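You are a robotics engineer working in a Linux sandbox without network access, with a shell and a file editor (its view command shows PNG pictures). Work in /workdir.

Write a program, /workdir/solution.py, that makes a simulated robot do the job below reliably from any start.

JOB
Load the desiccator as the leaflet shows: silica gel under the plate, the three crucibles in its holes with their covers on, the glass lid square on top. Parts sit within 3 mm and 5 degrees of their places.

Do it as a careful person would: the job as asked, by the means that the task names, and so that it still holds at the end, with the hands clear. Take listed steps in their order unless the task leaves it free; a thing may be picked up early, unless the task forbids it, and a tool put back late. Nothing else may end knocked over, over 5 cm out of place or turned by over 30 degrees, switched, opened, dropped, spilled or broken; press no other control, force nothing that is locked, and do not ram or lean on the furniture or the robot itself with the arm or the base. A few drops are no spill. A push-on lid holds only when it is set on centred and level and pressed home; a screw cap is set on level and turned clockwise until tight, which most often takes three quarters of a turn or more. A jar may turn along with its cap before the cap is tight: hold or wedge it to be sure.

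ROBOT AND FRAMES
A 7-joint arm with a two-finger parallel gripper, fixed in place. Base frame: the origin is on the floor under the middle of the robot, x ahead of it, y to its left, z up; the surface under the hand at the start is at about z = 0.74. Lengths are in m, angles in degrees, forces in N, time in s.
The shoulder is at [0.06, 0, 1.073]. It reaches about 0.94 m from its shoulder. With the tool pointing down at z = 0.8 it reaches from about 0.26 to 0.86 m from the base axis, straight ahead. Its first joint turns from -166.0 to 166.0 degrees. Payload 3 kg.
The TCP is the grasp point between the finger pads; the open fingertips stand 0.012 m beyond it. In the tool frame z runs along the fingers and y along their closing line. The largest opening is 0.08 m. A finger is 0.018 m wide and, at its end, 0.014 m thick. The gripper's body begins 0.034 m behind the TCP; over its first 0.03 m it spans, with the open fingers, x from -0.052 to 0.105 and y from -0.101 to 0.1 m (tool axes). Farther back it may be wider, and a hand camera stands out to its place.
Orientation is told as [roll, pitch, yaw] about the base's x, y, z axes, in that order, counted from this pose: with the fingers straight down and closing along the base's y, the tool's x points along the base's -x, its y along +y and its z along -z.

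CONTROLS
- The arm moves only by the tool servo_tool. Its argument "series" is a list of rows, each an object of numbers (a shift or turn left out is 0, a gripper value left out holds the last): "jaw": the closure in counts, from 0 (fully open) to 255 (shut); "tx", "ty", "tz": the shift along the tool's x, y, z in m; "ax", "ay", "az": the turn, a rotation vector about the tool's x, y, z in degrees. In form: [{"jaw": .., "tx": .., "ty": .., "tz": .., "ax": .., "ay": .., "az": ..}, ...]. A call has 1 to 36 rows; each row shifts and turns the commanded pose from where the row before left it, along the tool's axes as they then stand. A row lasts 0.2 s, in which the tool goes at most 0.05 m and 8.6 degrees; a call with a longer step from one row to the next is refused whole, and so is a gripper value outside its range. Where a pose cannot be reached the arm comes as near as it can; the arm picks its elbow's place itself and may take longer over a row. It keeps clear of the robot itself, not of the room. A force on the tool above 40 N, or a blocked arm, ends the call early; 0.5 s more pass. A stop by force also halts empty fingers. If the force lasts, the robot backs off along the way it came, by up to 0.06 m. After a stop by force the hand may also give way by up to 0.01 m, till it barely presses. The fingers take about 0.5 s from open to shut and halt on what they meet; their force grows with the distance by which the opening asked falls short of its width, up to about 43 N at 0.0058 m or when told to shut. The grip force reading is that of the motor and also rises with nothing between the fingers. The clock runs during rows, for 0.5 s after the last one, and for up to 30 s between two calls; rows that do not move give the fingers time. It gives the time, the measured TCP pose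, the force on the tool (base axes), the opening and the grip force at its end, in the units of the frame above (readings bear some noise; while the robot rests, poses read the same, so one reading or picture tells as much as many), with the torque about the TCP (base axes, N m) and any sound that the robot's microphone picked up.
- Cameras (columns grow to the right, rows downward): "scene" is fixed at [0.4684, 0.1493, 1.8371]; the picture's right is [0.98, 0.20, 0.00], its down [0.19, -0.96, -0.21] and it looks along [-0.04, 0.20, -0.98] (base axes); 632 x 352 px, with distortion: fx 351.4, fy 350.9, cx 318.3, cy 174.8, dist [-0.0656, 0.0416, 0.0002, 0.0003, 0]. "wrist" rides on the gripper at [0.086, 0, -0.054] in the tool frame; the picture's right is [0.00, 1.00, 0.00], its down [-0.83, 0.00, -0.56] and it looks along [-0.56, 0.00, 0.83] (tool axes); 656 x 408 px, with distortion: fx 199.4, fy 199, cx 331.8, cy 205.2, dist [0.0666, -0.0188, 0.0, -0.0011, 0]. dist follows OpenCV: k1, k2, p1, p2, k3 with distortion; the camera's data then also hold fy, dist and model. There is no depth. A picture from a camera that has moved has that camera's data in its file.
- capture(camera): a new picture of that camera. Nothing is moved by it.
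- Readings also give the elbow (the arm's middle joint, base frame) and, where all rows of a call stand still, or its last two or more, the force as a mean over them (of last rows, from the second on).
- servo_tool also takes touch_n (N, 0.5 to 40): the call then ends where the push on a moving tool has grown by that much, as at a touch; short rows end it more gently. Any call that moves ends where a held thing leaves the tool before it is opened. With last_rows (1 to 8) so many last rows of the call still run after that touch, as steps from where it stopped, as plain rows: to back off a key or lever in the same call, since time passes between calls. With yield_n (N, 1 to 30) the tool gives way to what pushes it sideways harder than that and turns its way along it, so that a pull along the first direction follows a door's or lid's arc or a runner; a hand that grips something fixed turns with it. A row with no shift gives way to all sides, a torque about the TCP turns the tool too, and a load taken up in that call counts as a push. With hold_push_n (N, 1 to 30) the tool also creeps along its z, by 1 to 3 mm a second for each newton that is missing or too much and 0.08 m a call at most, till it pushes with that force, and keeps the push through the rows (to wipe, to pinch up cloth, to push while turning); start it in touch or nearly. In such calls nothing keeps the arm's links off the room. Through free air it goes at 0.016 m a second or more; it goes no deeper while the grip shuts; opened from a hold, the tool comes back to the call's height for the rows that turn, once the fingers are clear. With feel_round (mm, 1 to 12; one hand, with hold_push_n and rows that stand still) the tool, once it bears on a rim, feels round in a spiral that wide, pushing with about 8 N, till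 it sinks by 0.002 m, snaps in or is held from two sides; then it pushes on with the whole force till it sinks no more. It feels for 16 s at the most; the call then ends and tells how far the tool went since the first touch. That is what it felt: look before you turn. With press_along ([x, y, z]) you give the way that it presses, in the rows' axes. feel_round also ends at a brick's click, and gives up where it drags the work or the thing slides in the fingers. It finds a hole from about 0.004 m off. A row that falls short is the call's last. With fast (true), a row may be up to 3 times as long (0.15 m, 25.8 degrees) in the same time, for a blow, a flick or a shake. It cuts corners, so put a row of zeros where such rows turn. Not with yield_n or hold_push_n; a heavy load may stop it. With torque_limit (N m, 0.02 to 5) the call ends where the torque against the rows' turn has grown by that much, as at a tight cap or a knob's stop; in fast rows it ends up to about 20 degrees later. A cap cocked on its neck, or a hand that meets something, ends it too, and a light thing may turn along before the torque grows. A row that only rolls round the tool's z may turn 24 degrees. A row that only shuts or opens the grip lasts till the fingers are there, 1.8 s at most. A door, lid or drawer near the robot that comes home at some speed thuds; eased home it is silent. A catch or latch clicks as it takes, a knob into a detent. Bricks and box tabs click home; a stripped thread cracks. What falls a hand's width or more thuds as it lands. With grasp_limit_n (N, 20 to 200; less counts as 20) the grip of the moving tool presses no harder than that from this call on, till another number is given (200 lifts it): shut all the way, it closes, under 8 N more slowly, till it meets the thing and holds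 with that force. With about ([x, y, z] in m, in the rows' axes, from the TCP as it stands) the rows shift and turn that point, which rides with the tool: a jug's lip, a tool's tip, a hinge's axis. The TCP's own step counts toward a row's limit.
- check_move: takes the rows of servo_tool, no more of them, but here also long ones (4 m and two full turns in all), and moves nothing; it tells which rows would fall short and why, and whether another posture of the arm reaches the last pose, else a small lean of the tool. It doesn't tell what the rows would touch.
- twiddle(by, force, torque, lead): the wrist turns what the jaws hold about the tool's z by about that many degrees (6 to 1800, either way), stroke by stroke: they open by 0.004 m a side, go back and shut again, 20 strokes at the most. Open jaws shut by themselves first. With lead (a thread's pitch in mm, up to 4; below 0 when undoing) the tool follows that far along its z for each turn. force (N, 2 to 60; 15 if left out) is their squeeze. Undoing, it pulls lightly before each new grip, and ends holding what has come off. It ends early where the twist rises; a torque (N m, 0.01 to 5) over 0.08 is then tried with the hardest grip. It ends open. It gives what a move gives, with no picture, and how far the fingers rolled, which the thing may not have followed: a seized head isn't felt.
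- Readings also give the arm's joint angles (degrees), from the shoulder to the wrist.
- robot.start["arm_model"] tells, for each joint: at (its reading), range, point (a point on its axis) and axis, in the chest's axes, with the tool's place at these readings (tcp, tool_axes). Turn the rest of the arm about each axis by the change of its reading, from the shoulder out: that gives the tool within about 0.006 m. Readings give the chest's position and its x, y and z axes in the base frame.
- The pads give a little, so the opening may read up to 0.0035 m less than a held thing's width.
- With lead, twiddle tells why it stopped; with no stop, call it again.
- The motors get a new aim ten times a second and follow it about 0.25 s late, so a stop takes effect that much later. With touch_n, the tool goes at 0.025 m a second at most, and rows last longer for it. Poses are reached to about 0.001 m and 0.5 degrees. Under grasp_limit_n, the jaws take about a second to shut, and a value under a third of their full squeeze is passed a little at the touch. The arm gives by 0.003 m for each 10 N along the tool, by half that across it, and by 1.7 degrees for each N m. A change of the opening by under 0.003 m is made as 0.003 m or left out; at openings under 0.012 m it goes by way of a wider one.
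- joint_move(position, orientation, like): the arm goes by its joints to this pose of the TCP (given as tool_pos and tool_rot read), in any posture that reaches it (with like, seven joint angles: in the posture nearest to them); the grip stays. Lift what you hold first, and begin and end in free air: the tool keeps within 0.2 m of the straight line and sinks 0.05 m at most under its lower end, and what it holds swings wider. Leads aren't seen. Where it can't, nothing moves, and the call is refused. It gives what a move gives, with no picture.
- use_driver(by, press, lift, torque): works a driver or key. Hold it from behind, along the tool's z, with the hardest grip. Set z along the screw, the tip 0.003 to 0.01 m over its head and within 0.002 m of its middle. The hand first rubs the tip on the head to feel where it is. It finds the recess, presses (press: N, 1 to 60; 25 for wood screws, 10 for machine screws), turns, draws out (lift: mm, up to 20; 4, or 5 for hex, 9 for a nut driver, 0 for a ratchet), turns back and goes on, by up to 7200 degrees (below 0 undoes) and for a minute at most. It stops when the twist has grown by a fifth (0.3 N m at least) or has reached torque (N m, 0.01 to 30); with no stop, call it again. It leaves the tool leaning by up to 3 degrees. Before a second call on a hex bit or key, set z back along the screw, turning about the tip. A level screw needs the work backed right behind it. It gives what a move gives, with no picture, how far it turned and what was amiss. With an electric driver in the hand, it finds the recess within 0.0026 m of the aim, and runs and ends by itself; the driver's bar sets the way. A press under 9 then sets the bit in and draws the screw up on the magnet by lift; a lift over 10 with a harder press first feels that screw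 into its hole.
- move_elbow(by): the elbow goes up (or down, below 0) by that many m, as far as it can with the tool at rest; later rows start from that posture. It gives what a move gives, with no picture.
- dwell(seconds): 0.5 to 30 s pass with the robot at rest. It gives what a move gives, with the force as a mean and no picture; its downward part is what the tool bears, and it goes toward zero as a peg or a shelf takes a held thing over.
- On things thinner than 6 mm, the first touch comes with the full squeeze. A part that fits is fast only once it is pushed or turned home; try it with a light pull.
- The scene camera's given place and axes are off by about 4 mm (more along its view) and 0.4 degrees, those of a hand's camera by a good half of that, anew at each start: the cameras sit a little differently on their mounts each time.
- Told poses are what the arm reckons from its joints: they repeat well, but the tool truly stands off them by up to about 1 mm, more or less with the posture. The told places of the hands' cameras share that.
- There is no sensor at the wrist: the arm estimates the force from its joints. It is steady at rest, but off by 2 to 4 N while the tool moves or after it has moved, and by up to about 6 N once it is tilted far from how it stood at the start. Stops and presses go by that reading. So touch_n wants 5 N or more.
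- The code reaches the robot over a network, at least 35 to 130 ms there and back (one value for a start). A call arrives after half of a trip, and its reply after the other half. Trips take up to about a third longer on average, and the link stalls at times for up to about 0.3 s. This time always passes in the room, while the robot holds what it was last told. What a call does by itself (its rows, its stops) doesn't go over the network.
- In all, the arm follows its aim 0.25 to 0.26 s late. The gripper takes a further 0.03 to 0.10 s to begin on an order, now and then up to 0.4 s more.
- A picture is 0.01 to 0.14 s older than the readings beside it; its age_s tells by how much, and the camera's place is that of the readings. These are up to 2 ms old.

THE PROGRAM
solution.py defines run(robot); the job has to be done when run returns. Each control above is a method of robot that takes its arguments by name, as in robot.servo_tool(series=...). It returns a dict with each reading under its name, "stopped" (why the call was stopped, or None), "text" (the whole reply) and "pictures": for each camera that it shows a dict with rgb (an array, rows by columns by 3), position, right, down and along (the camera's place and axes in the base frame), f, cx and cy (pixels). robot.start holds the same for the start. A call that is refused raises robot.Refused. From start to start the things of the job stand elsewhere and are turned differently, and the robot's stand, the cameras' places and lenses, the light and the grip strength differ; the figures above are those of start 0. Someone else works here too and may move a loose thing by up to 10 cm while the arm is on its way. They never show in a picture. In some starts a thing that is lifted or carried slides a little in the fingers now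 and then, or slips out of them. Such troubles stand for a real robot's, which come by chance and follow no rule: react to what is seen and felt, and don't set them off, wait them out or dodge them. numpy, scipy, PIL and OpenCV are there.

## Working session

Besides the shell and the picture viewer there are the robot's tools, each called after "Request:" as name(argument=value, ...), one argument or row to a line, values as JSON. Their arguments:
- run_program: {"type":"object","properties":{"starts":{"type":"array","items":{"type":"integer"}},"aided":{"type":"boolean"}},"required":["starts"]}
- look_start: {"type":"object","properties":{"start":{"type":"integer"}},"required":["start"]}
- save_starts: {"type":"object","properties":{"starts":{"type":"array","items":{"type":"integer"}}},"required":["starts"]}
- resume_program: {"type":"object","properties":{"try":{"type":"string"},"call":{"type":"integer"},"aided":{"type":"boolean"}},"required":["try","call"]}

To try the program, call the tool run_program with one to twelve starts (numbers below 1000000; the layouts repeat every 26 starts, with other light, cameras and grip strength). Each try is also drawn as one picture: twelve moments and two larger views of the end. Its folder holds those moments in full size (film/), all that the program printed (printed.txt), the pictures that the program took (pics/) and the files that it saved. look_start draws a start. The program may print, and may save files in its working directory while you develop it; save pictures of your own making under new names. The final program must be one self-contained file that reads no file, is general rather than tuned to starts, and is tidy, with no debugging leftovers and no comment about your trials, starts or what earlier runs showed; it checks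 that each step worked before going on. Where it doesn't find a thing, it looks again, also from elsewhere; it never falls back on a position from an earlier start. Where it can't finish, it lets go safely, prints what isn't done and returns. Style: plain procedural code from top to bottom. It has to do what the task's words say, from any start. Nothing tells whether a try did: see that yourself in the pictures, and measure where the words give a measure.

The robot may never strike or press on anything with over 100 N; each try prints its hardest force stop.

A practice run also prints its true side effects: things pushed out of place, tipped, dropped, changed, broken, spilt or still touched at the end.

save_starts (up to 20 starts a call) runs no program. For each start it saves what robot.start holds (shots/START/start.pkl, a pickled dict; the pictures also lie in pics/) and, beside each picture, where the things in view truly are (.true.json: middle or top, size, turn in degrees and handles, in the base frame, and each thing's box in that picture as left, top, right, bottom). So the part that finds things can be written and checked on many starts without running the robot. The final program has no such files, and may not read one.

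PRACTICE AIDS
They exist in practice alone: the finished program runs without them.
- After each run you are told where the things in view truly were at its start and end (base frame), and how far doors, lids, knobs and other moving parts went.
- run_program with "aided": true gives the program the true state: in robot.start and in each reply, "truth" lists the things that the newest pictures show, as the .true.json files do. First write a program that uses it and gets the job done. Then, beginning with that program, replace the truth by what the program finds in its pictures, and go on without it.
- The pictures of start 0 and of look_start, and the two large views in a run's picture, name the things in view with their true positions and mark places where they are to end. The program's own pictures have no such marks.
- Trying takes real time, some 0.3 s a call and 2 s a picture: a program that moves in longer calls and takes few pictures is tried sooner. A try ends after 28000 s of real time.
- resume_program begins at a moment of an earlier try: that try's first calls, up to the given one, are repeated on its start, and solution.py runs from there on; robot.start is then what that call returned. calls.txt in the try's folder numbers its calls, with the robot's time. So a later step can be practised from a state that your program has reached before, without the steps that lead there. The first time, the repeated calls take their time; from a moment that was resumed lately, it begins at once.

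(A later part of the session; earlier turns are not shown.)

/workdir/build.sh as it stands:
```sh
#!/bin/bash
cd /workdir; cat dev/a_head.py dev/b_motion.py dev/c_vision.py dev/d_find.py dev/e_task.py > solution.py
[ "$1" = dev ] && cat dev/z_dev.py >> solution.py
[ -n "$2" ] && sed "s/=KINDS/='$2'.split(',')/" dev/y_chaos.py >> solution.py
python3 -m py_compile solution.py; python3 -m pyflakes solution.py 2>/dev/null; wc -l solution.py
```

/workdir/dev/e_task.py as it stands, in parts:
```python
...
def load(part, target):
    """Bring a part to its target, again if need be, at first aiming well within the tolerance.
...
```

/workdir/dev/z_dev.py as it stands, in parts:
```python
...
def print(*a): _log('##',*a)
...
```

Request:
run_program(
  starts=[128,129,130,131,132,133,134,135,136,137,138,139],
)

```text
start 128: the program ran to its end; ended at 389 s after 251 calls; force stops 0; side effects: none; picture: runs/042_start128/film.png
truly, at the start (base frame, m): desiccator bowl middle [0.512, 0.472, 0.783], turned -60.0 degrees; silica gel can middle [0.836, 0.078, 0.755], turned -87.0 degrees; porcelain plate middle [0.257, 0.606, 0.77], turned -18.0 degrees; crucible middle [0.69, 0.38, 0.764], turned -45.0 degrees; crucible cover middle [0.605, 0.292, 0.755], turned -22.0 degrees; crucible middle [0.741, 0.33, 0.764], turned -45.0 degrees; crucible cover middle [0.682, 0.27, 0.755], turned -45.0 degrees; crucible middle [0.792, 0.279, 0.764], turned -45.0 degrees; crucible cover middle [0.734, 0.218, 0.755], turned -45.0 degrees; desiccator lid middle [0.376, 0.759, 0.783], turned -38.0 degrees; desiccator tray middle [0.322, 0.689, 0.745], turned -38.0 degrees
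truly, at the end (base frame, m): desiccator bowl middle [0.512, 0.472, 0.783], turned -60.0 degrees; porcelain plate middle [0.512, 0.474, 0.812], turned -43.0 degrees; crucible cover middle [0.539, 0.502, 0.819], turned -4.0 degrees; crucible middle [0.524, 0.437, 0.794], turned 47.0 degrees; crucible cover middle [0.523, 0.437, 0.819], turned -18.0 degrees; crucible middle [0.474, 0.483, 0.794], turned -83.0 degrees; crucible cover middle [0.475, 0.483, 0.819], turned -21.0 degrees; desiccator lid middle [0.512, 0.472, 0.865], turned -59.0 degrees
The can does not sit right.
The can sits within 1.1 mm of its place.
The plate sits within 0.6 mm of its place.
The crucible is not where it was.
The crucible sits within 1.1 mm of its place.
The crucible sits within 0.4 mm of its place.
The crucible does not sit right.
The crucible sits within 0.5 mm of its place.
The crucible sits within 0.7 mm of its place.
The crucible sits within 0.7 mm of its place.
The cover sits within 0.7 mm of its place.
The cover sits within 0.6 mm of its place.
The cover sits within 0.5 mm of its place.
The cover sits within 0.3 mm of its place.
The cover sits within 0.6 mm of its place.
The lid sits within 0.7 mm of its place.
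The desiccator is loaded.

start 129: the program ran to its end; ended at 344 s after 225 calls; force stops 0; side effects: none; picture: runs/042_start129/film.png
truly, at the start (base frame, m): desiccator bowl middle [0.427, 0.383, 0.783], turned -37.0 degrees; silica gel can middle [0.688, 0.052, 0.759], turned 49.0 degrees; porcelain plate middle [0.2, 0.529, 0.77], turned -29.0 degrees; crucible middle [0.635, 0.293, 0.764], turned -51.0 degrees; crucible cover middle [0.521, 0.168, 0.751], turned -139.0 degrees; crucible middle [0.681, 0.237, 0.764], turned -51.0 degrees; crucible cover middle [0.616, 0.184, 0.755], turned -51.0 degrees; crucible middle [0.726, 0.181, 0.764], turned -51.0 degrees; crucible cover middle [0.662, 0.127, 0.755], turned -51.0 degrees; desiccator lid middle [0.347, 0.655, 0.783], turned -49.0 degrees; crucible tray middle [0.67, 0.184, 0.745], turned -51.0 degrees
truly, at the end (base frame, m): desiccator bowl middle [0.427, 0.383, 0.783], turned -37.0 degrees; porcelain plate middle [0.429, 0.383, 0.812], turned -57.0 degrees; crucible cover middle [0.463, 0.405, 0.819], turned -114.0 degrees; crucible cover middle [0.395, 0.401, 0.819], turned -16.0 degrees; crucible cover middle [0.431, 0.345, 0.819], turned -20.0 degrees; desiccator lid middle [0.428, 0.384, 0.865], turned -70.0 degrees; desiccator tray middle [0.28, 0.597, 0.745], turned -49.0 degrees; crucible tray middle [0.67, 0.184, 0.745], turned -51.0 degrees
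The can sits within 0.2 mm of its place.
The plate sits within 0.6 mm of its place.
The crucible sits within 1.2 mm of its place.
The crucible sits within 0.5 mm of its place.
The crucible sits within 0.8 mm of its place.
The crucible sits within 0.9 mm of its place.
The crucible sits within 0.6 mm of its place.
The cover sits within 0.2 mm of its place.
The cover sits within 0.5 mm of its place.
The cover sits within 0.9 mm of its place.
The cover sits within 0.4 mm of its place.
The cover sits within 0.5 mm of its place.
The lid sits within 1.2 mm of its place.
The desiccator is loaded.

start 130: the program ran to its end; ended at 336 s after 234 calls; force stops 0; side effects: none; picture: runs/042_start130/film.png
truly, at the start (base frame, m): desiccator bowl middle [0.516, 0.454, 0.783], turned -26.0 degrees; silica gel can middle [0.808, 0.092, 0.755], turned -9.0 degrees; porcelain plate middle [0.262, 0.552, 0.77], turned -21.0 degrees; crucible middle [0.655, 0.345, 0.764], turned -45.0 degrees; crucible cover middle [0.55, 0.224, 0.753], turned -169.0 degrees; crucible middle [0.706, 0.294, 0.764], turned -45.0 degrees; crucible cover middle [0.646, 0.235, 0.755], turned -45.0 degrees; crucible middle [0.757, 0.243, 0.764], turned -45.0 degrees; crucible cover middle [0.699, 0.182, 0.755], turned -45.0 degrees; desiccator lid middle [0.389, 0.699, 0.783], turned -41.0 degrees; crucible tray middle [0.7, 0.241, 0.745], turned -45.0 degrees
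truly, at the end (base frame, m): desiccator bowl middle [0.516, 0.455, 0.783], turned -26.0 degrees; porcelain plate middle [0.516, 0.457, 0.812], turned -47.0 degrees; crucible cover middle [0.545, 0.484, 0.819], turned -156.0 degrees; crucible middle [0.479, 0.468, 0.794], turned -74.0 degrees; crucible cover middle [0.48, 0.468, 0.819], turned -27.0 degrees; crucible middle [0.525, 0.419, 0.794], turned 46.0 degrees; crucible cover middle [0.526, 0.421, 0.819], turned -19.0 degrees; desiccator lid middle [0.516, 0.456, 0.865], turned -61.0 degrees; desiccator tray middle [0.331, 0.632, 0.745], turned -41.0 degrees; crucible tray middle [0.7, 0.241, 0.745], turned -45.0 degrees
The can sits within 1.6 mm of its place.
The plate sits within 0.6 mm of its place.
The crucible sits within 1.8 mm of its place.
The crucible does not sit right.
The crucible sits within 1.5 mm of its place.
The crucible does not sit right.
The crucible sits within 1.1 mm of its place.
The crucible sits within 0.4 mm of its place.
The crucible sits within 1.6 mm of its place.
The cover sits within 0.8 mm of its place.
The cover sits within 0.5 mm of its place.
The cover sits within 0.8 mm of its place.
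The cover sits within 1.2 mm of its place.
The cover sits within 0.7 mm of its place.
The lid sits within 1.7 mm of its place.
The desiccator is loaded.

start 131: the program ran to its end; ended at 423 s after 266 calls; force stops 0; side effects: none; picture: runs/042_start131/film.png
truly, at the start (base frame, m): desiccator bowl middle [0.503, 0.501, 0.783], turned -32.0 degrees; silica gel can middle [0.885, 0.156, 0.755], turned -30.0 degrees; porcelain plate middle [0.227, 0.577, 0.77], turned -15.0 degrees; crucible middle [0.655, 0.345, 0.764], turned -45.0 degrees; crucible cover middle [0.518, 0.247, 0.751], turned -119.0 degrees; crucible middle [0.706, 0.294, 0.764], turned -45.0 degrees; crucible cover middle [0.646, 0.235, 0.755], turned -45.0 degrees; crucible middle [0.757, 0.243, 0.764], turned -45.0 degrees; crucible cover middle [0.699, 0.182, 0.755], turned -45.0 degrees; desiccator lid middle [0.338, 0.736, 0.783], turned -35.0 degrees
truly, at the end (base frame, m): desiccator bowl middle [0.503, 0.501, 0.783], turned -32.0 degrees; porcelain plate middle [0.504, 0.501, 0.812], turned -40.0 degrees; crucible cover middle [0.529, 0.531, 0.819], turned -99.0 degrees; crucible middle [0.517, 0.464, 0.794], turned 44.0 degrees; crucible cover middle [0.518, 0.465, 0.819], turned -13.0 degrees; crucible middle [0.465, 0.508, 0.794], turned -72.0 degrees; crucible cover middle [0.466, 0.508, 0.819], turned -9.0 degrees; desiccator lid middle [0.503, 0.501, 0.865], turned -56.0 degrees; desiccator tray middle [0.287, 0.664, 0.745], turned -35.0 degrees
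The can sits within 0.9 mm of its place.
The plate sits within 0.8 mm of its place.
The crucible sits within 0.8 mm of its place.
The crucible sits within 0.3 mm of its place.
The crucible sits within 0.7 mm of its place.
The crucible sits within 0.7 mm of its place.
The crucible sits within 0.1 mm of its place.
The cover sits within 0.3 mm of its place.
The cover sits within 0.4 mm of its place.
The cover sits within 0.6 mm of its place.
The cover sits within 0.5 mm of its place.
The cover sits within 0.6 mm of its place.
The lid does not sit right.
The lid sits within 0.8 mm of its place.
The desiccator is loaded.

start 132: the program ran to its end; ended at 385 s after 263 calls; force stops 0; side effects: none; picture: runs/042_start132/film.png
truly, at the start (base frame, m): desiccator bowl middle [0.549, 0.521, 0.783], turned -51.0 degrees; silica gel can middle [0.854, 0.118, 0.755], turned 174.0 degrees; porcelain plate middle [0.244, 0.629, 0.77], turned -37.0 degrees; crucible middle [0.694, 0.369, 0.764], turned -43.0 degrees; crucible cover middle [0.621, 0.218, 0.753], turned 111.0 degrees; crucible middle [0.747, 0.32, 0.764], turned -43.0 degrees; crucible cover middle [0.69, 0.258, 0.755], turned -43.0 degrees; crucible middle [0.8, 0.271, 0.764], turned -43.0 degrees; crucible cover middle [0.744, 0.208, 0.755], turned -43.0 degrees; desiccator lid middle [0.407, 0.734, 0.783], turned -57.0 degrees
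truly, at the end (base frame, m): desiccator bowl middle [0.549, 0.521, 0.783], turned -51.0 degrees; porcelain plate middle [0.551, 0.521, 0.812], turned -63.0 degrees; crucible middle [0.585, 0.539, 0.794], turned -34.0 degrees; crucible cover middle [0.519, 0.542, 0.819], turned 87.0 degrees; crucible middle [0.518, 0.542, 0.794], turned -101.0 degrees; crucible cover middle [0.585, 0.539, 0.819], turned -19.0 degrees; crucible middle [0.549, 0.482, 0.794], turned 27.0 degrees; crucible cover middle [0.55, 0.483, 0.819], turned -15.0 degrees; desiccator lid middle [0.549, 0.522, 0.865], turned -75.0 degrees
The can sits within 1.9 mm of its place.
The plate sits within 1.0 mm of its place.
The crucible sits within 0.5 mm of its place.
The crucible does not sit right.
The crucible does not sit right.
The crucible sits within 0.5 mm of its place.
The crucible sits within 0.8 mm of its place.
The crucible sits within 1.6 mm of its place.
The crucible sits within 2.0 mm of its place.
The cover sits within 0.7 mm of its place.
The cover sits within 0.3 mm of its place.
The cover sits within 1.0 mm of its place.
The cover sits within 0.9 mm of its place.
The cover sits within 0.4 mm of its place.
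The lid sits within 0.8 mm of its place.
The desiccator is loaded.

start 133: the program ran to its end; ended at 486 s after 335 calls; force stops 0; side effects: none; picture: runs/042_start133/film.png
truly, at the start (base frame, m): desiccator bowl middle [0.62, 0.345, 0.783], turned -47.0 degrees; silica gel can middle [0.859, 0.028, 0.759], turned 44.0 degrees; porcelain plate middle [0.337, 0.458, 0.77], turned -34.0 degrees; crucible middle [0.761, 0.239, 0.764], turned -45.0 degrees; crucible cover middle [0.69, 0.085, 0.753], turned 139.0 degrees; crucible middle [0.812, 0.188, 0.764], turned -45.0 degrees; crucible cover middle [0.752, 0.129, 0.755], turned -45.0 degrees; crucible middle [0.863, 0.137, 0.764], turned -45.0 degrees; crucible cover middle [0.805, 0.076, 0.755], turned -45.0 degrees; desiccator lid middle [0.494, 0.572, 0.783], turned -54.0 degrees; desiccator tray middle [0.423, 0.52, 0.745], turned -54.0 degrees
truly, at the end (base frame, m): desiccator bowl middle [0.62, 0.345, 0.783], turned -47.0 degrees; porcelain plate middle [0.618, 0.346, 0.812], turned -61.0 degrees; crucible middle [0.585, 0.366, 0.794], turned -82.0 degrees; crucible cover middle [0.585, 0.366, 0.819], turned 128.0 degrees; crucible middle [0.617, 0.307, 0.794], turned 30.0 degrees; crucible cover middle [0.652, 0.365, 0.819], turned -24.0 degrees; crucible cover middle [0.617, 0.307, 0.819], turned -22.0 degrees; desiccator lid middle [0.62, 0.346, 0.865], turned -75.0 degrees; desiccator tray middle [0.423, 0.52, 0.745], turned -54.0 degrees
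The can sits within 1.3 mm of its place.
The plate sits within 0.5 mm of its place.
The crucible does not sit right.
The crucible does not sit right.
The crucible does not sit right.
The crucible does not sit right.
The crucible does not sit right.
The crucible does not sit right.
The crucible does not sit right.
The crucible does not sit right.
The crucible sits within 1.5 mm of its place.
The crucible sits within 0.9 mm of its place.
The crucible sits within 1.2 mm of its place.
The crucible sits within 0.9 mm of its place.
The crucible sits within 1.1 mm of its place.
The cover sits within 1.2 mm of its place.
The cover sits within 0.8 mm of its place.
The cover sits within 0.3 mm of its place.
The cover sits within 1.1 mm of its place.
The cover sits within 0.6 mm of its place.
The lid sits within 0.8 mm of its place.
The desiccator is loaded.

start 134: the program ran to its end; ended at 373 s after 249 calls; force stops 0; side effects: none; picture: runs/042_start134/film.png
truly, at the start (base frame, m): desiccator bowl middle [0.474, 0.411, 0.783], turned -38.0 degrees; silica gel can middle [0.878, 0.115, 0.755], turned -17.0 degrees; porcelain plate middle [0.221, 0.485, 0.77], turned -25.0 degrees; crucible middle [0.619, 0.31, 0.764], turned -45.0 degrees; crucible cover middle [0.539, 0.24, 0.755], turned 64.0 degrees; crucible middle [0.67, 0.259, 0.764], turned -45.0 degrees; crucible cover middle [0.611, 0.199, 0.755], turned -45.0 degrees; crucible middle [0.721, 0.208, 0.764], turned -45.0 degrees; crucible cover middle [0.663, 0.147, 0.755], turned -45.0 degrees; desiccator lid middle [0.358, 0.623, 0.783], turned -45.0 degrees; desiccator tray middle [0.296, 0.56, 0.745], turned -45.0 degrees
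truly, at the end (base frame, m): desiccator bowl middle [0.474, 0.411, 0.783], turned -38.0 degrees; porcelain plate middle [0.476, 0.411, 0.812], turned -52.0 degrees; crucible cover middle [0.507, 0.436, 0.819], turned 44.0 degrees; crucible cover middle [0.44, 0.426, 0.819], turned -24.0 degrees; crucible cover middle [0.482, 0.373, 0.819], turned -16.0 degrees; desiccator lid middle [0.474, 0.411, 0.865], turned -64.0 degrees; desiccator tray middle [0.296, 0.56, 0.745], turned -45.0 degrees; crucible tray middle [0.665, 0.205, 0.745], turned -45.0 degrees
The can sits within 0.4 mm of its place.
The plate sits within 0.7 mm of its place.
The crucible sits within 1.1 mm of its place.
The crucible does not sit right.
The crucible sits within 0.4 mm of its place.
The crucible sits within 0.3 mm of its place.
The crucible sits within 1.0 mm of its place.
The crucible sits within 1.3 mm of its place.
The cover sits within 0.8 mm of its place.
The cover sits within 0.5 mm of its place.
The cover sits within 0.5 mm of its place.
The cover sits within 1.0 mm of its place.
The cover sits within 0.5 mm of its place.
The lid has left the fingers.
The lid sits within 0.3 mm of its place.
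The desiccator is loaded.

start 135: the program ran to its end; ended at 328 s after 220 calls; force stops 0; side effects: none; picture: runs/042_start135/film.png
truly, at the start (base frame, m): desiccator bowl middle [0.498, 0.501, 0.783], turned -53.0 degrees; silica gel can middle [0.797, 0.055, 0.755], turned 66.0 degrees; porcelain plate middle [0.262, 0.58, 0.77], turned -24.0 degrees; crucible middle [0.69, 0.38, 0.764], turned -45.0 degrees; crucible cover middle [0.614, 0.296, 0.755], turned 161.0 degrees; crucible middle [0.741, 0.33, 0.764], turned -45.0 degrees; crucible cover middle [0.682, 0.27, 0.755], turned -45.0 degrees; crucible middle [0.792, 0.279, 0.764], turned -45.0 degrees; crucible cover middle [0.734, 0.218, 0.755], turned -45.0 degrees; desiccator lid middle [0.396, 0.719, 0.783], turned -44.0 degrees; desiccator tray middle [0.335, 0.656, 0.745], turned -44.0 degrees
truly, at the end (base frame, m): desiccator bowl middle [0.498, 0.501, 0.783], turned -53.0 degrees; porcelain plate middle [0.5, 0.502, 0.812], turned -46.0 degrees; crucible cover middle [0.528, 0.529, 0.819], turned -178.0 degrees; crucible middle [0.463, 0.513, 0.794], turned -71.0 degrees; crucible cover middle [0.463, 0.513, 0.819], turned -25.0 degrees; crucible middle [0.51, 0.464, 0.794], turned 40.0 degrees; crucible cover middle [0.51, 0.465, 0.819], turned -16.0 degrees; desiccator lid middle [0.497, 0.502, 0.865], turned -60.0 degrees; desiccator tray middle [0.335, 0.656, 0.745], turned -44.0 degrees
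The can sits within 0.7 mm of its place.
The plate sits within 1.0 mm of its place.
The crucible sits within 0.5 mm of its place.
The crucible sits within 1.5 mm of its place.
The crucible sits within 0.7 mm of its place.
The crucible sits within 0.2 mm of its place.
The crucible sits within 1.7 mm of its place.
The cover sits within 0.4 mm of its place.
The cover sits within 0.7 mm of its place.
The cover sits within 0.4 mm of its place.
The cover sits within 0.4 mm of its place.
The cover sits within 0.8 mm of its place.
The lid sits within 0.8 mm of its place.
The desiccator is loaded.

start 136: the program ran to its end; ended at 358 s after 244 calls; force stops 0; side effects: none; picture: runs/042_start136/film.png
truly, at the start (base frame, m): desiccator bowl middle [0.484, 0.503, 0.783], turned -48.0 degrees; silica gel can middle [0.727, 0.185, 0.759], turned -49.0 degrees; porcelain plate middle [0.196, 0.582, 0.77], turned -25.0 degrees; crucible middle [0.621, 0.371, 0.764], turned -49.0 degrees; crucible cover middle [0.556, 0.318, 0.755], turned -49.0 degrees; crucible middle [0.668, 0.317, 0.764], turned -49.0 degrees; crucible cover middle [0.605, 0.262, 0.755], turned -49.0 degrees; crucible middle [0.715, 0.263, 0.764], turned -49.0 degrees; crucible cover middle [0.653, 0.206, 0.755], turned -49.0 degrees; desiccator lid middle [0.333, 0.72, 0.783], turned -45.0 degrees; desiccator tray middle [0.271, 0.657, 0.745], turned -45.0 degrees
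truly, at the end (base frame, m): desiccator bowl middle [0.484, 0.503, 0.783], turned -48.0 degrees; porcelain plate middle [0.483, 0.503, 0.812], turned -52.0 degrees; crucible middle [0.514, 0.527, 0.794], turned -12.0 degrees; crucible cover middle [0.514, 0.527, 0.819], turned -54.0 degrees; crucible middle [0.447, 0.517, 0.794], turned -77.0 degrees; crucible cover middle [0.447, 0.518, 0.819], turned -15.0 degrees; crucible middle [0.489, 0.464, 0.794], turned 28.0 degrees; crucible cover middle [0.489, 0.465, 0.819], turned -21.0 degrees; desiccator lid middle [0.484, 0.504, 0.865], turned -64.0 degrees; desiccator tray middle [0.271, 0.657, 0.745], turned -45.0 degrees; crucible tray middle [0.659, 0.264, 0.745], turned -49.0 degrees
The can is not where it was.
The can does not sit right.
The can sits within 0.4 mm of its place.
The plate sits within 0.5 mm of its place.
The crucible sits within 0.7 mm of its place.
The crucible sits within 1.3 mm of its place.
The crucible sits within 1.5 mm of its place.
The crucible sits within 0.8 mm of its place.
The crucible sits within 0.2 mm of its place.
The cover sits within 0.4 mm of its place.
The cover sits within 0.7 mm of its place.
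The cover sits within 0.1 mm of its place.
The cover sits within 0.4 mm of its place.
The cover sits within 0.7 mm of its place.
The lid sits within 0.7 mm of its place.
The desiccator is loaded.

start 137: the program ran to its end; ended at 335 s after 221 calls; force stops 0; side effects: none; picture: runs/042_start137/film.png
truly, at the start (base frame, m): desiccator bowl middle [0.62, 0.458, 0.783], turned -48.0 degrees; silica gel can middle [0.883, 0.062, 0.755], turned 136.0 degrees; porcelain plate middle [0.338, 0.55, 0.77], turned -27.0 degrees; crucible middle [0.725, 0.345, 0.764], turned -45.0 degrees; crucible cover middle [0.56, 0.301, 0.751], turned 126.0 degrees; crucible middle [0.776, 0.294, 0.764], turned -45.0 degrees; crucible cover middle [0.717, 0.235, 0.755], turned -45.0 degrees; crucible middle [0.827, 0.243, 0.764], turned -45.0 degrees; crucible cover middle [0.769, 0.182, 0.755], turned -45.0 degrees; desiccator lid middle [0.481, 0.681, 0.783], turned -47.0 degrees; crucible tray middle [0.771, 0.24, 0.745], turned -45.0 degrees
truly, at the end (base frame, m): desiccator bowl middle [0.62, 0.458, 0.783], turned -48.0 degrees; porcelain plate middle [0.62, 0.458, 0.812], turned -51.0 degrees; crucible middle [0.583, 0.472, 0.794], turned -53.0 degrees; crucible cover middle [0.65, 0.483, 0.819], turned 135.0 degrees; crucible middle [0.626, 0.419, 0.794], turned 29.0 degrees; crucible cover middle [0.584, 0.473, 0.819], turned -31.0 degrees; crucible middle [0.65, 0.482, 0.794], turned -15.0 degrees; crucible cover middle [0.627, 0.42, 0.819], turned -15.0 degrees; desiccator lid middle [0.62, 0.458, 0.865], turned -66.0 degrees; desiccator tray middle [0.416, 0.621, 0.745], turned -47.0 degrees
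The can sits within 1.1 mm of its place.
The plate sits within 0.5 mm of its place.
The crucible sits within 0.2 mm of its place.
The crucible sits within 0.1 mm of its place.
The crucible sits within 0.5 mm of its place.
The crucible sits within 0.3 mm of its place.
The crucible sits within 0.6 mm of its place.
The cover sits within 0.4 mm of its place.
The cover sits within 0.4 mm of its place.
The cover sits within 0.6 mm of its place.
The cover sits within 0.6 mm of its place.
The cover sits within 0.7 mm of its place.
The lid sits within 0.4 mm of its place.
The desiccator is loaded.

start 138: the program ran to its end; ended at 382 s after 241 calls; force stops 0; side effects: none; picture: runs/042_start138/film.png
truly, at the start (base frame, m): desiccator bowl middle [0.575, 0.575, 0.783], turned -59.0 degrees; silica gel can middle [0.91, 0.244, 0.755], turned -96.0 degrees; porcelain plate middle [0.289, 0.663, 0.77], turned -28.0 degrees; crucible middle [0.69, 0.451, 0.764], turned -45.0 degrees; crucible cover middle [0.606, 0.363, 0.755], turned 102.0 degrees; crucible middle [0.741, 0.4, 0.764], turned -45.0 degrees; crucible cover middle [0.682, 0.341, 0.755], turned -45.0 degrees; crucible middle [0.792, 0.349, 0.764], turned -45.0 degrees; crucible cover middle [0.734, 0.288, 0.755], turned -45.0 degrees; desiccator lid middle [0.432, 0.794, 0.783], turned -48.0 degrees
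truly, at the end (base frame, m): desiccator bowl middle [0.575, 0.575, 0.783], turned -59.0 degrees; porcelain plate middle [0.574, 0.576, 0.812], turned -51.0 degrees; crucible middle [0.537, 0.59, 0.794], turned -157.0 degrees; crucible cover middle [0.605, 0.601, 0.819], turned 116.0 degrees; crucible middle [0.58, 0.537, 0.794], turned 23.0 degrees; crucible cover middle [0.538, 0.589, 0.819], turned -15.0 degrees; crucible cover middle [0.581, 0.537, 0.819], turned -29.0 degrees; desiccator lid middle [0.575, 0.576, 0.865], turned -65.0 degrees
The can sits within 0.3 mm of its place.
The plate sits within 0.5 mm of its place.
The crucible sits within 0.5 mm of its place.
The crucible sits within 0.7 mm of its place.
The crucible sits within 0.7 mm of its place.
The crucible sits within 1.1 mm of its place.
The crucible sits within 0.1 mm of its place.
The cover sits within 0.2 mm of its place.
The cover sits within 1.0 mm of its place.
The cover sits within 0.5 mm of its place.
The cover sits within 0.3 mm of its place.
The cover sits within 0.8 mm of its place.
The lid sits within 0.8 mm of its place.
The desiccator is loaded.

start 139: the program ran to its end; ended at 348 s after 238 calls; force stops 0; side effects: none; picture: runs/042_start139/film.png
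truly, at the start (base frame, m): desiccator bowl middle [0.548, 0.376, 0.783], turned -51.0 degrees; silica gel can middle [0.84, 0.077, 0.759], turned 166.0 degrees; porcelain plate middle [0.274, 0.448, 0.77], turned -22.0 degrees; crucible middle [0.687, 0.228, 0.764], turned -44.0 degrees; crucible cover middle [0.564, 0.126, 0.753], turned 126.0 degrees; crucible middle [0.739, 0.178, 0.764], turned -44.0 degrees; crucible cover middle [0.68, 0.118, 0.755], turned -44.0 degrees; crucible middle [0.791, 0.128, 0.764], turned -44.0 degrees; crucible cover middle [0.733, 0.066, 0.755], turned -44.0 degrees; desiccator lid middle [0.404, 0.593, 0.783], turned -42.0 degrees; desiccator tray middle [0.345, 0.527, 0.745], turned -42.0 degrees
truly, at the end (base frame, m): desiccator bowl middle [0.548, 0.376, 0.783], turned -51.0 degrees; porcelain plate middle [0.548, 0.378, 0.812], turned -49.0 degrees; crucible cover middle [0.577, 0.404, 0.819], turned 120.0 degrees; crucible middle [0.555, 0.34, 0.794], turned 43.0 degrees; crucible cover middle [0.555, 0.341, 0.819], turned -13.0 degrees; crucible middle [0.511, 0.391, 0.794], turned -85.0 degrees; crucible cover middle [0.512, 0.392, 0.819], turned -9.0 degrees; desiccator lid middle [0.548, 0.377, 0.865], turned -64.0 degrees; desiccator tray middle [0.345, 0.527, 0.745], turned -42.0 degrees
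The can sits within 1.9 mm of its place.
The plate sits within 1.3 mm of its place.
The crucible sits within 0.5 mm of its place.
The crucible sits within 0.4 mm of its place.
The crucible is not where it was.
The crucible sits within 0.2 mm of its place.
The crucible sits within 0.5 mm of its place.
The crucible sits within 0.5 mm of its place.
The cover sits within 0.6 mm of its place.
The cover sits within 0.6 mm of its place.
The cover sits within 0.6 mm of its place.
The cover sits within 0.5 mm of its place.
The cover sits within 0.6 mm of its place.
The lid sits within 1.0 mm of its place.
The desiccator is loaded.
```

View /workdir/runs/042_start133/film.png

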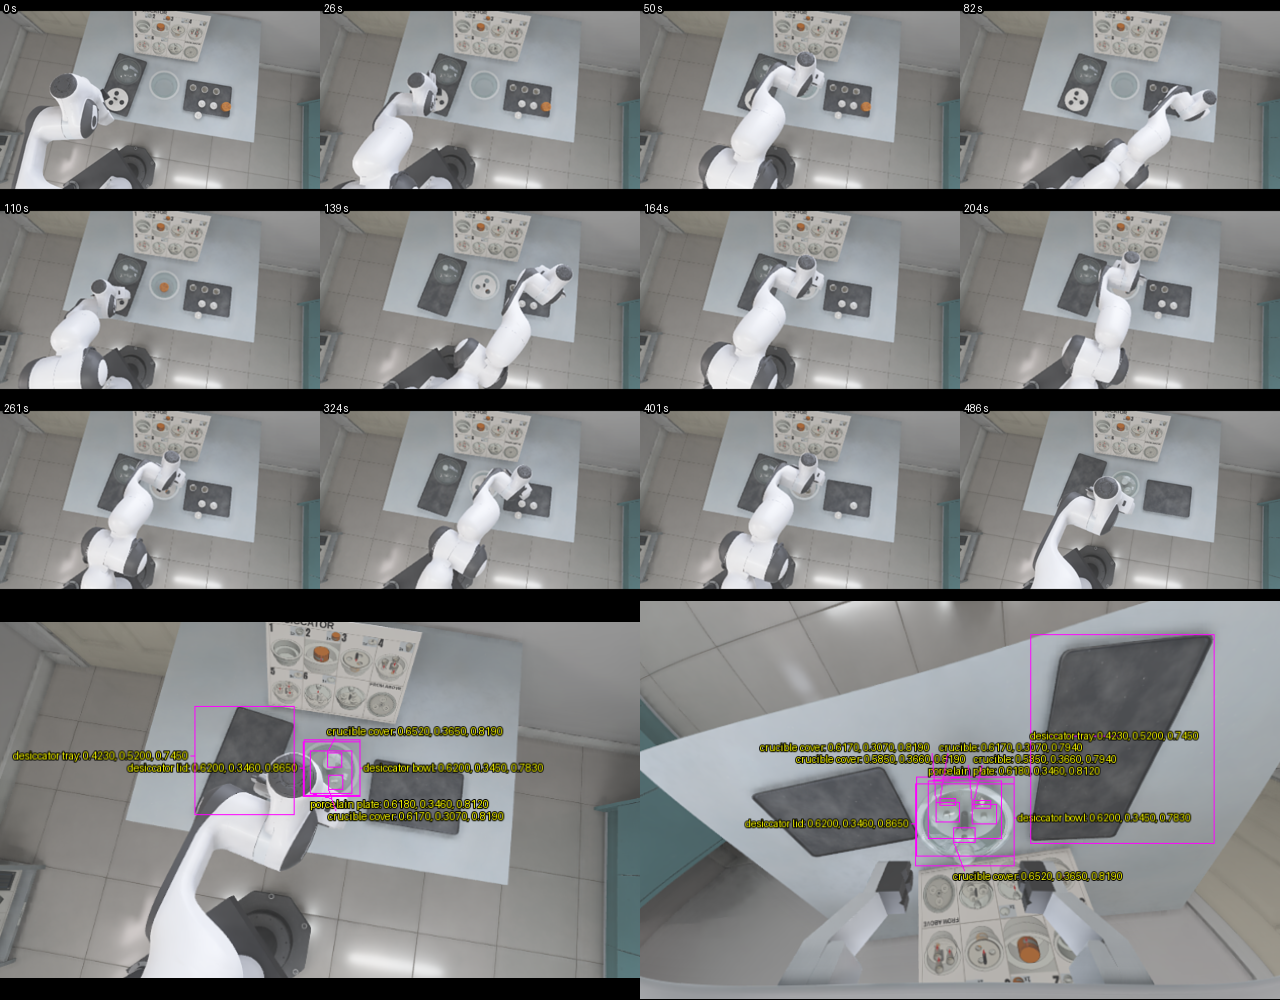

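View /workdir/runs/042_start134/film.png

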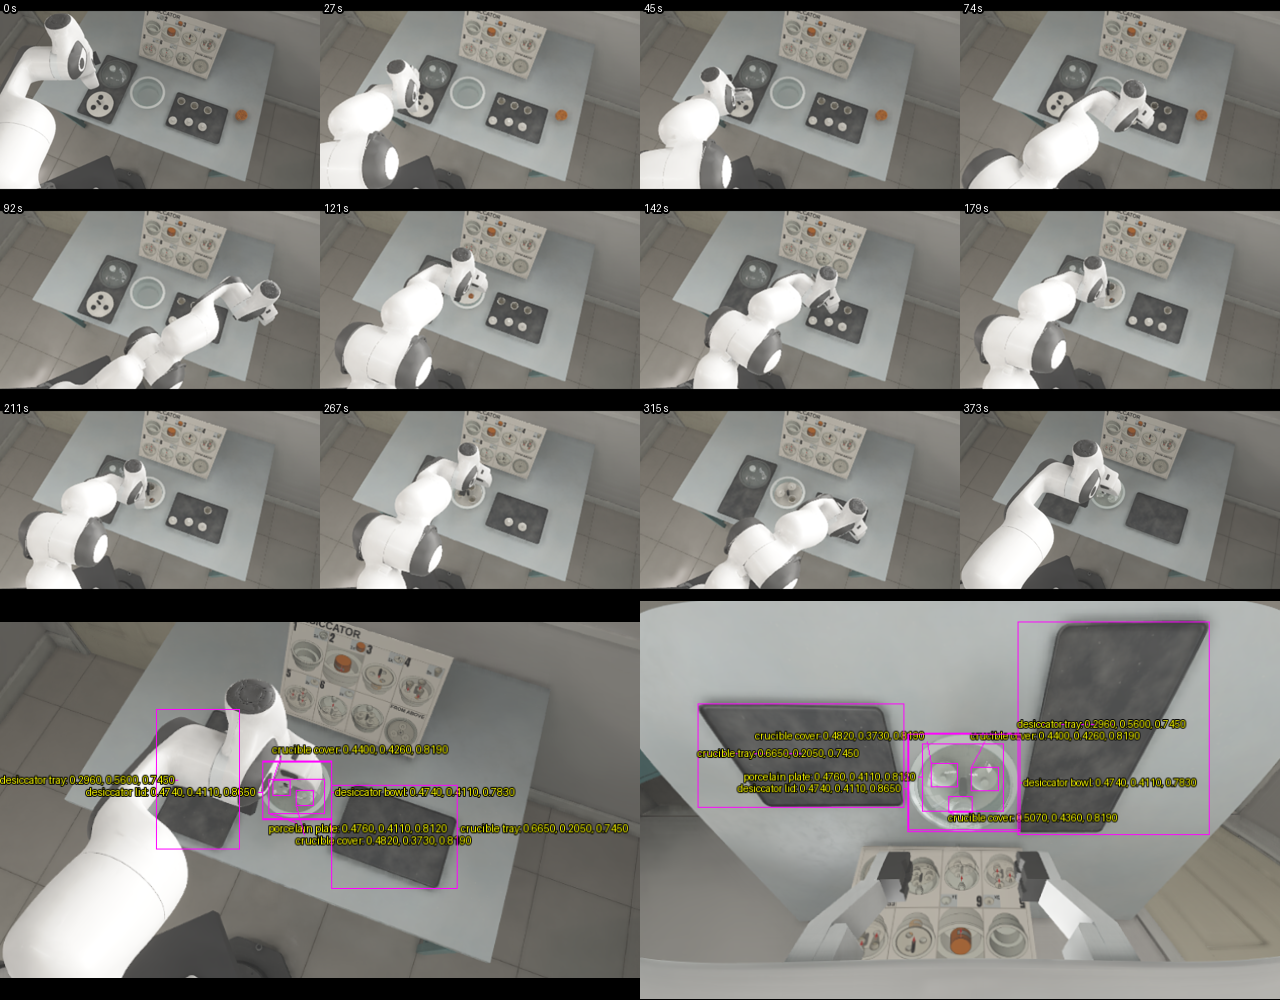

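```bash
cd /workdir; ls runs/042_start133 runs/042_start133/pics | head -120; sed -n 1,5p runs/042_start133/calls.txt | cut -c1-300; tail -45 runs/042_start134/calls.txt | cut -c1-220
```

```text
runs/042_start133:
calls.txt
film
film.png
pics
printed.txt
solution.py

runs/042_start133/pics:
000_scene.json
000_scene.png
000_wrist.json
000_wrist.png
002_wrist.json
002_wrist.png
005_wrist.json
005_wrist.png
007_wrist.json
007_wrist.png
010_wrist.json
010_wrist.png
012_wrist.json
012_wrist.png
015_wrist.json
015_wrist.png
018_wrist.json
018_wrist.png
023_wrist.json
023_wrist.png
028_wrist.json
028_wrist.png
033_wrist.json
033_wrist.png
038_wrist.json
038_wrist.png
040_wrist.json
040_wrist.png
043_wrist.json
043_wrist.png
045_wrist.json
045_wrist.png
047_wrist.json
047_wrist.png
050_wrist.json
050_wrist.png
052_wrist.json
052_wrist.png
054_wrist.json
054_wrist.png
057_wrist.json
057_wrist.png
060_wrist.json
060_wrist.png
063_wrist.json
063_wrist.png
069_wrist.json
069_wrist.png
071_wrist.json
071_wrist.png
076_wrist.json
076_wrist.png
080_wrist.json
080_wrist.png
082_wrist.json
082_wrist.png
088_wrist.json
088_wrist.png
091_wrist.json
091_wrist.png
096_wrist.json
096_wrist.png
100_wrist.json
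100_wrist.png
102_wrist.json
102_wrist.png
108_wrist.json
108_wrist.png
110_wrist.json
110_wrist.png
120_wrist.json
120_wrist.png
123_wrist.json
123_wrist.png
126_wrist.json
126_wrist.png
128_wrist.json
128_wrist.png
130_wrist.json
130_wrist.png
134_wrist.json
134_wrist.png
136_wrist.json
136_wrist.png
144_wrist.json
144_wrist.png
147_wrist.json
147_wrist.png
149_wrist.json
149_wrist.png
153_wrist.json
153_wrist.png
156_wrist.json
156_wrist.png
163_wrist.json
163_wrist.png
167_wrist.json
167_wrist.png
169_wrist.json
169_wrist.png
172_wrist.json
172_wrist.png
175_wrist.json
175_wrist.png
182_wrist.json
182_wrist.png
186_wrist.json
186_wrist.png
188_wrist.json
188_wrist.png
190_wrist.json
1 2.5 s servo_tool
2 2.6 s capture
3 5.4 s servo_tool
4 5.4 s capture
5 8.2 s servo_tool
205 313.6 s servo_tool
206 314.8 s servo_tool
207 316.3 s servo_tool
208 319.0 s servo_tool
209 319.1 s capture
210 321.3 s servo_tool
211 321.4 s capture
212 323.8 s servo_tool
213 325.0 s servo_tool
214 326.6 s servo_tool
215 328.2 s servo_tool
216 328.3 s capture
217 329.8 s servo_tool
218 331.2 s servo_tool
219 331.3 s capture
220 332.9 s servo_tool
221 333.0 s capture
222 335.8 s servo_tool
223 336.9 s servo_tool
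224 337.0 s capture
225 340.1 s servo_tool
226 340.2 s capture
227 341.5 s servo_tool
228 342.9 s servo_tool
229 344.2 s servo_tool
230 345.8 s servo_tool
231 349.2 s servo_tool
232 349.3 s capture
233 353.1 s servo_tool
234 354.1 s servo_tool
235 354.2 s capture
236 357.4 s servo_tool
237 357.4 s capture
238 358.8 s servo_tool
239 359.9 s servo_tool
240 361.4 s servo_tool
241 364.0 s servo_tool
242 364.1 s capture
243 365.5 s servo_tool
244 365.5 s capture
245 368.3 s servo_tool
246 369.4 s servo_tool
247 371.1 s servo_tool
248 371.1 s capture
249 373.3 s servo_tool
```

```bash
cd /workdir; python3 - <<'E'
import cv2,glob,numpy as np,json
fs=[f for f in sorted(glob.glob('runs/042_start133/pics/*_wrist.png')) if 96<=int(f.split('/')[-1][:3])<=222]
print(len(fs))
ims=[]
for f in fs:
    im=cv2.imread(f); j=json.load(open(f[:-3]+'json'))
    A=np.array([j['right'],j['down'],j['along']]).T
    l=(np.array([0.652,0.365,0.805])-j['position'])@A
    c=(l[:2]/l[2]*j['f']+[j['cx'],j['cy']]).astype(int); c=np.clip(c,0,[655,407])
    im=np.pad(im,((80,80),(80,80),(0,0)))[c[1]:c[1]+160,c[0]:c[0]+160]
    im=cv2.resize(im,(224,224),interpolation=cv2.INTER_CUBIC); cv2.putText(im,f.split('/')[-1][:3],(3,14),0,0.5,(0,0,255),1)
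    ims.append(im)
n=7
while len(ims)%n: ims.append(ims[0]*0)
cv2.imwrite('view/a.png',np.vstack([np.hstack(ims[k:k+n]) for k in range(0,len(ims),n)]))
E
```

```text
34
```

View /workdir/view/a.png

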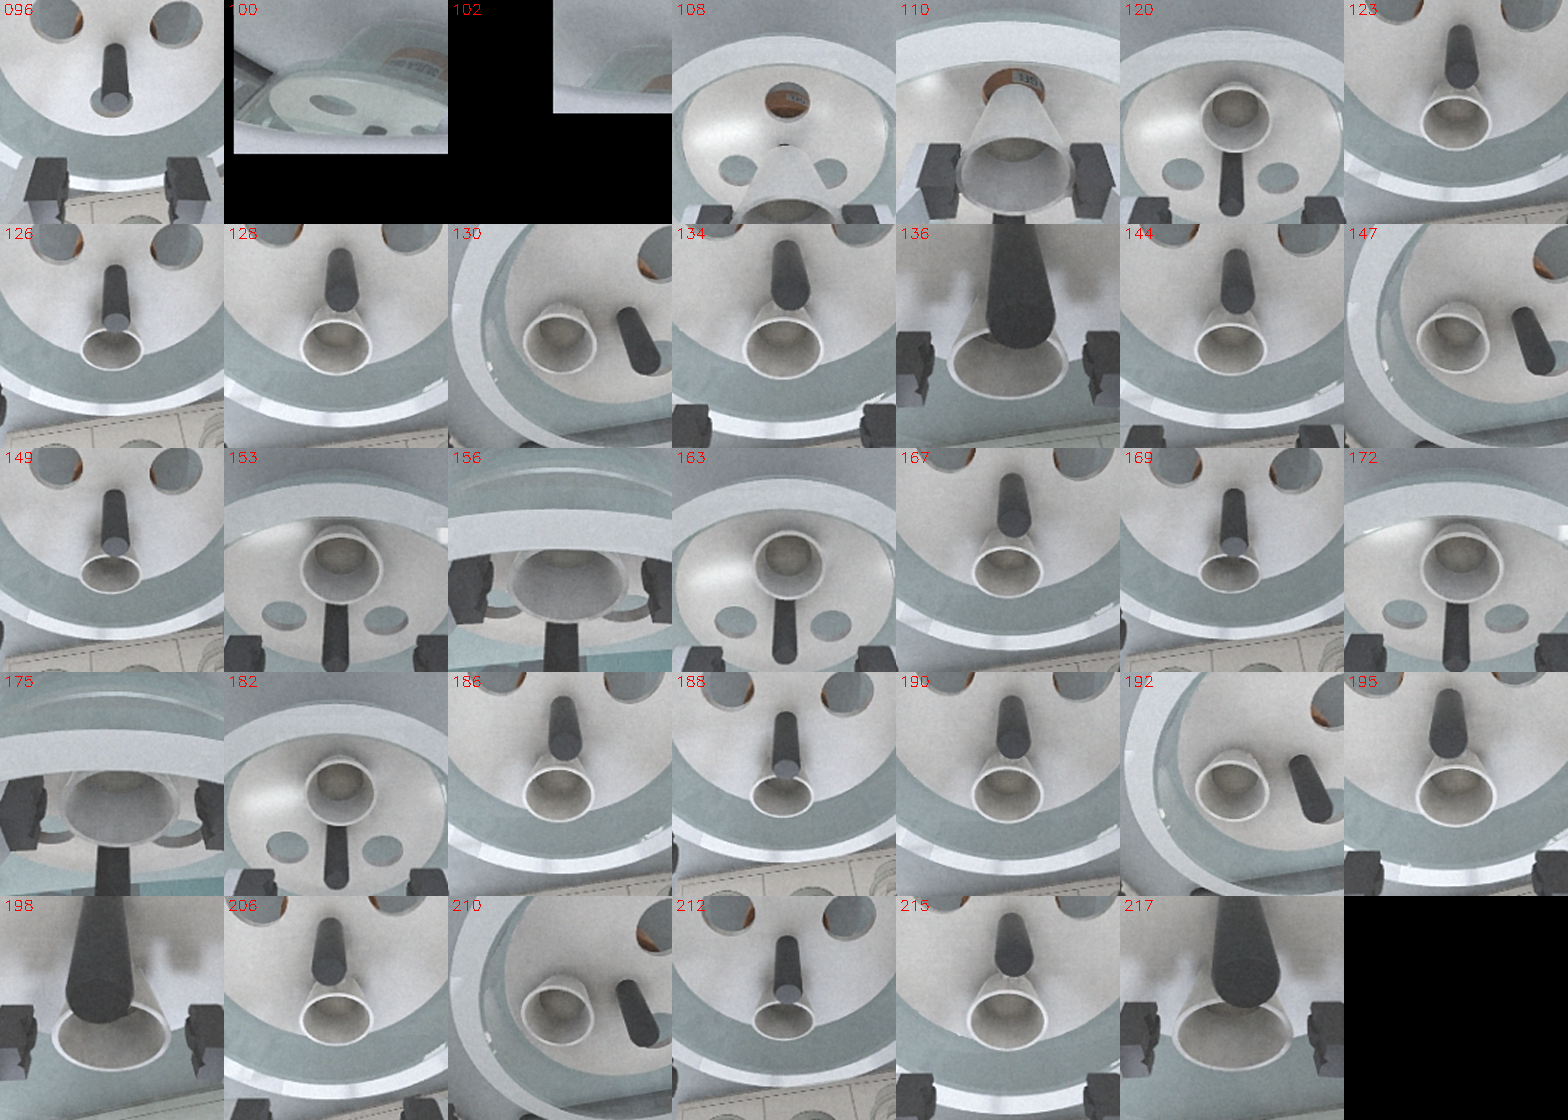

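```bash
cd /workdir; cp solution.py dev_bak3/solution_final3.py; cat dev/z_dev.py; cat lg.sh; ./build.sh dev
```

```text
# ---- development tail
import pickle as _pk, time as _tm, traceback as _tb
_LOG=open('log.txt','w'); _REC=[]; _D=[0]; _T=[[]]
_print=print
def _fmt(x):
    if isinstance(x,dict) and 'foot' in x:
        t=[q for q in _T[0] if q['name'].split()[-1]==x['kind']]; e=''
        if t:
            c=to_base(x,UP*t[0]['size'][2]/2); q=min(t,key=lambda q:np.linalg.norm(c-q['centre'])); e=' err%s t%d'%(np.round((c-q['centre'])*1000).astype(int).tolist(),q['tilt'])
        return '<%s %s %.0f%s>'%(x['kind'],np.round(x['foot']*1000,1).tolist(),tilt_of(x),e)
    if isinstance(x,dict): return 'V'
    if isinstance(x,np.ndarray): return str(np.round(x,4).tolist()) if x.ndim==1 else 'M'
    if isinstance(x,(list,tuple)): return '('+' '.join(map(_fmt,x))+')' if len(x)<4 and (not x or not isinstance(x[0],dict) or isinstance(x,tuple)) else '[%d]'%len(x)
    if isinstance(x,(float,np.floating)): return '%.4g'%x
    return str(x)
def _log(*a): _LOG.write(' '*_D[0]+' '.join(map(str,a))+'\n'); _LOG.flush()
def print(*a): _log('##',*a)
def _wrap(name,enter):
    f=globals()[name]
    def g(*a,**k):
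        if enter: _log('>',name,*map(_fmt,a)); _D[0]+=1
        try: r=f(*a,**k)
        finally:
            if enter: _D[0]-=1
        if enter: _log('<',name,_fmt(r),'t=%.0f'%state['reply']['t'])
        elif name=='move':
            if not r or np.linalg.norm(state['point']-a[0])>0.003: _log('move',_fmt(np.array(a[0])),'at',_fmt(state['point']),str(state['reply']['stopped'])[:60],state['reply']['force'],state['width'])
        elif name=='raise_elbow':
            if r: _log(name,state['reply']['joint angles'],state['reply']['text'][:100])
        elif name=='watch_hold': _log(name,_fmt(state['held']),_fmt(state['hold'][0]),state['width'],state['reply']['grip_force'])
        elif name=='press_home': _log(name,_fmt(a[0]),_fmt(state['point']),state['reply']['force'])
        elif name=='solve_mount': _log(name,np.round(r[1],2),_fmt(state['mount_error']))
        else: _log(name,_fmt(r))
        return r
    globals()[name]=g
for _n in 'hunt find find_again calibrate come_over pick_up put_down lower let_go is_seated retrieve load plan_stopover slide_can set_upright right_fallen draw_nearer find_bowl_again take_off'.split(): _wrap(_n,True)
for _n in 'raise_elbow borne_out move locate held_pose watch_hold plan_grip solve_mount press_home'.split(): _wrap(_n,False)
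class _R:
    def __init__(s,r): s.r=r; s.start=r.start; s.Refused=r.Refused; s.n=0
    def __getattr__(s,n):
        def g(**k):
            r=getattr(s.r,n)(**k); s.n+=1
            if n=='capture':
                _T[0]=r.get('truth',[]); _log('pic',len(_REC),'call',s.n)
                _REC.append(dict(tag=str(len(_REC)),pic=r['pictures'][k['camera']],r={a:b for a,b in state['reply'].items() if a!='pictures'},truth=_T[0],cal=state['mount_error'],parts=[{a:_pk.loads(_pk.dumps(b)) for a,b in p.items() if a!='target'} for p in state['parts']]))
            else:
                for l in r['text'].split('\n'):
                    if 'sound' in l or 'hear' in l or 'thud' in l: _log('SOUND',l[:100])
            return r
        return g
def _end(robot):
    T={}
    for o in _REC[-8:]+[dict(truth=robot.capture(camera='scene').get('truth',[]))] if _T[0] else ():
        for x in o['truth']:
            if x['name'].split()[-1] in COUNTS:
                for k in [k for k,y in T.items() if y['name']==x['name'] and (COUNTS[x['name'].split()[-1]]==1 or np.linalg.norm(np.subtract(y['centre'],x['centre']))<0.02)]: del T[k]
                T[id(x)]=x
    b=[x for x in T.values() if x['name'].endswith('bowl')]
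    if b: _print(' '.join('%s %.1f/%d'%(x['name'].split()[-1][:3],1000*np.linalg.norm(np.subtract(x['centre'],b[0]['centre'])[:2]),x['tilt']) for x in sorted(T.values(),key=lambda x:x['name']) if x is not b[0]))
_run=run
def run(robot):
    t=_tm.process_time()
    try: _run(_R(robot))
    except Exception: _log(_tb.format_exc()); _print(_tb.format_exc())
    finally:
        for o in _REC: o['pic']=dict(o['pic'],rgb=cv2.imencode('.webp',o['pic']['rgb'],[cv2.IMWRITE_WEBP_QUALITY,101])[1])
        _pk.dump(_REC,open('views.pkl','wb'))
    _end(robot)
    L=open('log.txt').read().split('\n')
    _print('cpu %.0f'%(_tm.process_time()-t),'pics',len(_REC),' '.join('%s:%d'%(k,sum('> '+k in l for l in L)) for k in ('pick_up','set_upright','slide_can','find_again','hunt','find_bowl','let_go','right_fallen','draw_nearer','take_off') if '> '+k in ''.join(L)),[l.strip()[3:] for l in L if l.strip().startswith('##')][-1:])
#!/bin/bash
# lg.sh run pattern n
f=/workdir/runs/$1/log.txt; awk -v p="$2" '$0~p{on=1} on' $f | sed -E 's/^ *(> [a-z_]+) .*\) ?(.*)$/\1 \2/; s/^ +//; s/, /,/g' | head -${3:-60} | cut -c1-130
1723 solution.py
```

Request:
run_program(
  starts=[133],
  aided=true,
)

```text
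start 133: the program ran to its end; ended at 333 s after 221 calls; force stops 0; side effects: none; picture: runs/043_start133/film.png
truly, at the start (base frame, m): desiccator bowl middle [0.62, 0.345, 0.783], turned -47.0 degrees; silica gel can middle [0.859, 0.028, 0.759], turned 44.0 degrees; porcelain plate middle [0.337, 0.458, 0.77], turned -34.0 degrees; crucible middle [0.761, 0.239, 0.764], turned -45.0 degrees; crucible cover middle [0.69, 0.085, 0.753], turned 139.0 degrees; crucible middle [0.812, 0.188, 0.764], turned -45.0 degrees; crucible cover middle [0.752, 0.129, 0.755], turned -45.0 degrees; crucible middle [0.863, 0.137, 0.764], turned -45.0 degrees; crucible cover middle [0.805, 0.076, 0.755], turned -45.0 degrees; desiccator lid middle [0.494, 0.572, 0.783], turned -54.0 degrees; desiccator tray middle [0.423, 0.52, 0.745], turned -54.0 degrees
truly, at the end (base frame, m): desiccator bowl middle [0.62, 0.345, 0.783], turned -47.0 degrees; porcelain plate middle [0.618, 0.345, 0.812], turned -61.0 degrees; crucible middle [0.584, 0.366, 0.794], turned -82.0 degrees; crucible cover middle [0.585, 0.366, 0.819], turned 136.0 degrees; crucible middle [0.617, 0.306, 0.794], turned 30.0 degrees; crucible cover middle [0.651, 0.364, 0.819], turned -23.0 degrees; crucible cover middle [0.617, 0.307, 0.819], turned -23.0 degrees; desiccator lid middle [0.62, 0.345, 0.865], turned -76.0 degrees; desiccator tray middle [0.423, 0.52, 0.745], turned -54.0 degrees
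cru 41.7/0 cru 39.1/1 cru 37.2/1 cov 40.8/0 cov 36.4/1 cov 38.1/1 lid 0.0/0 pla 2.0/0 can 2.0/0
cpu 34 pics 68 pick_up:9 ['The desiccator is loaded.']
```

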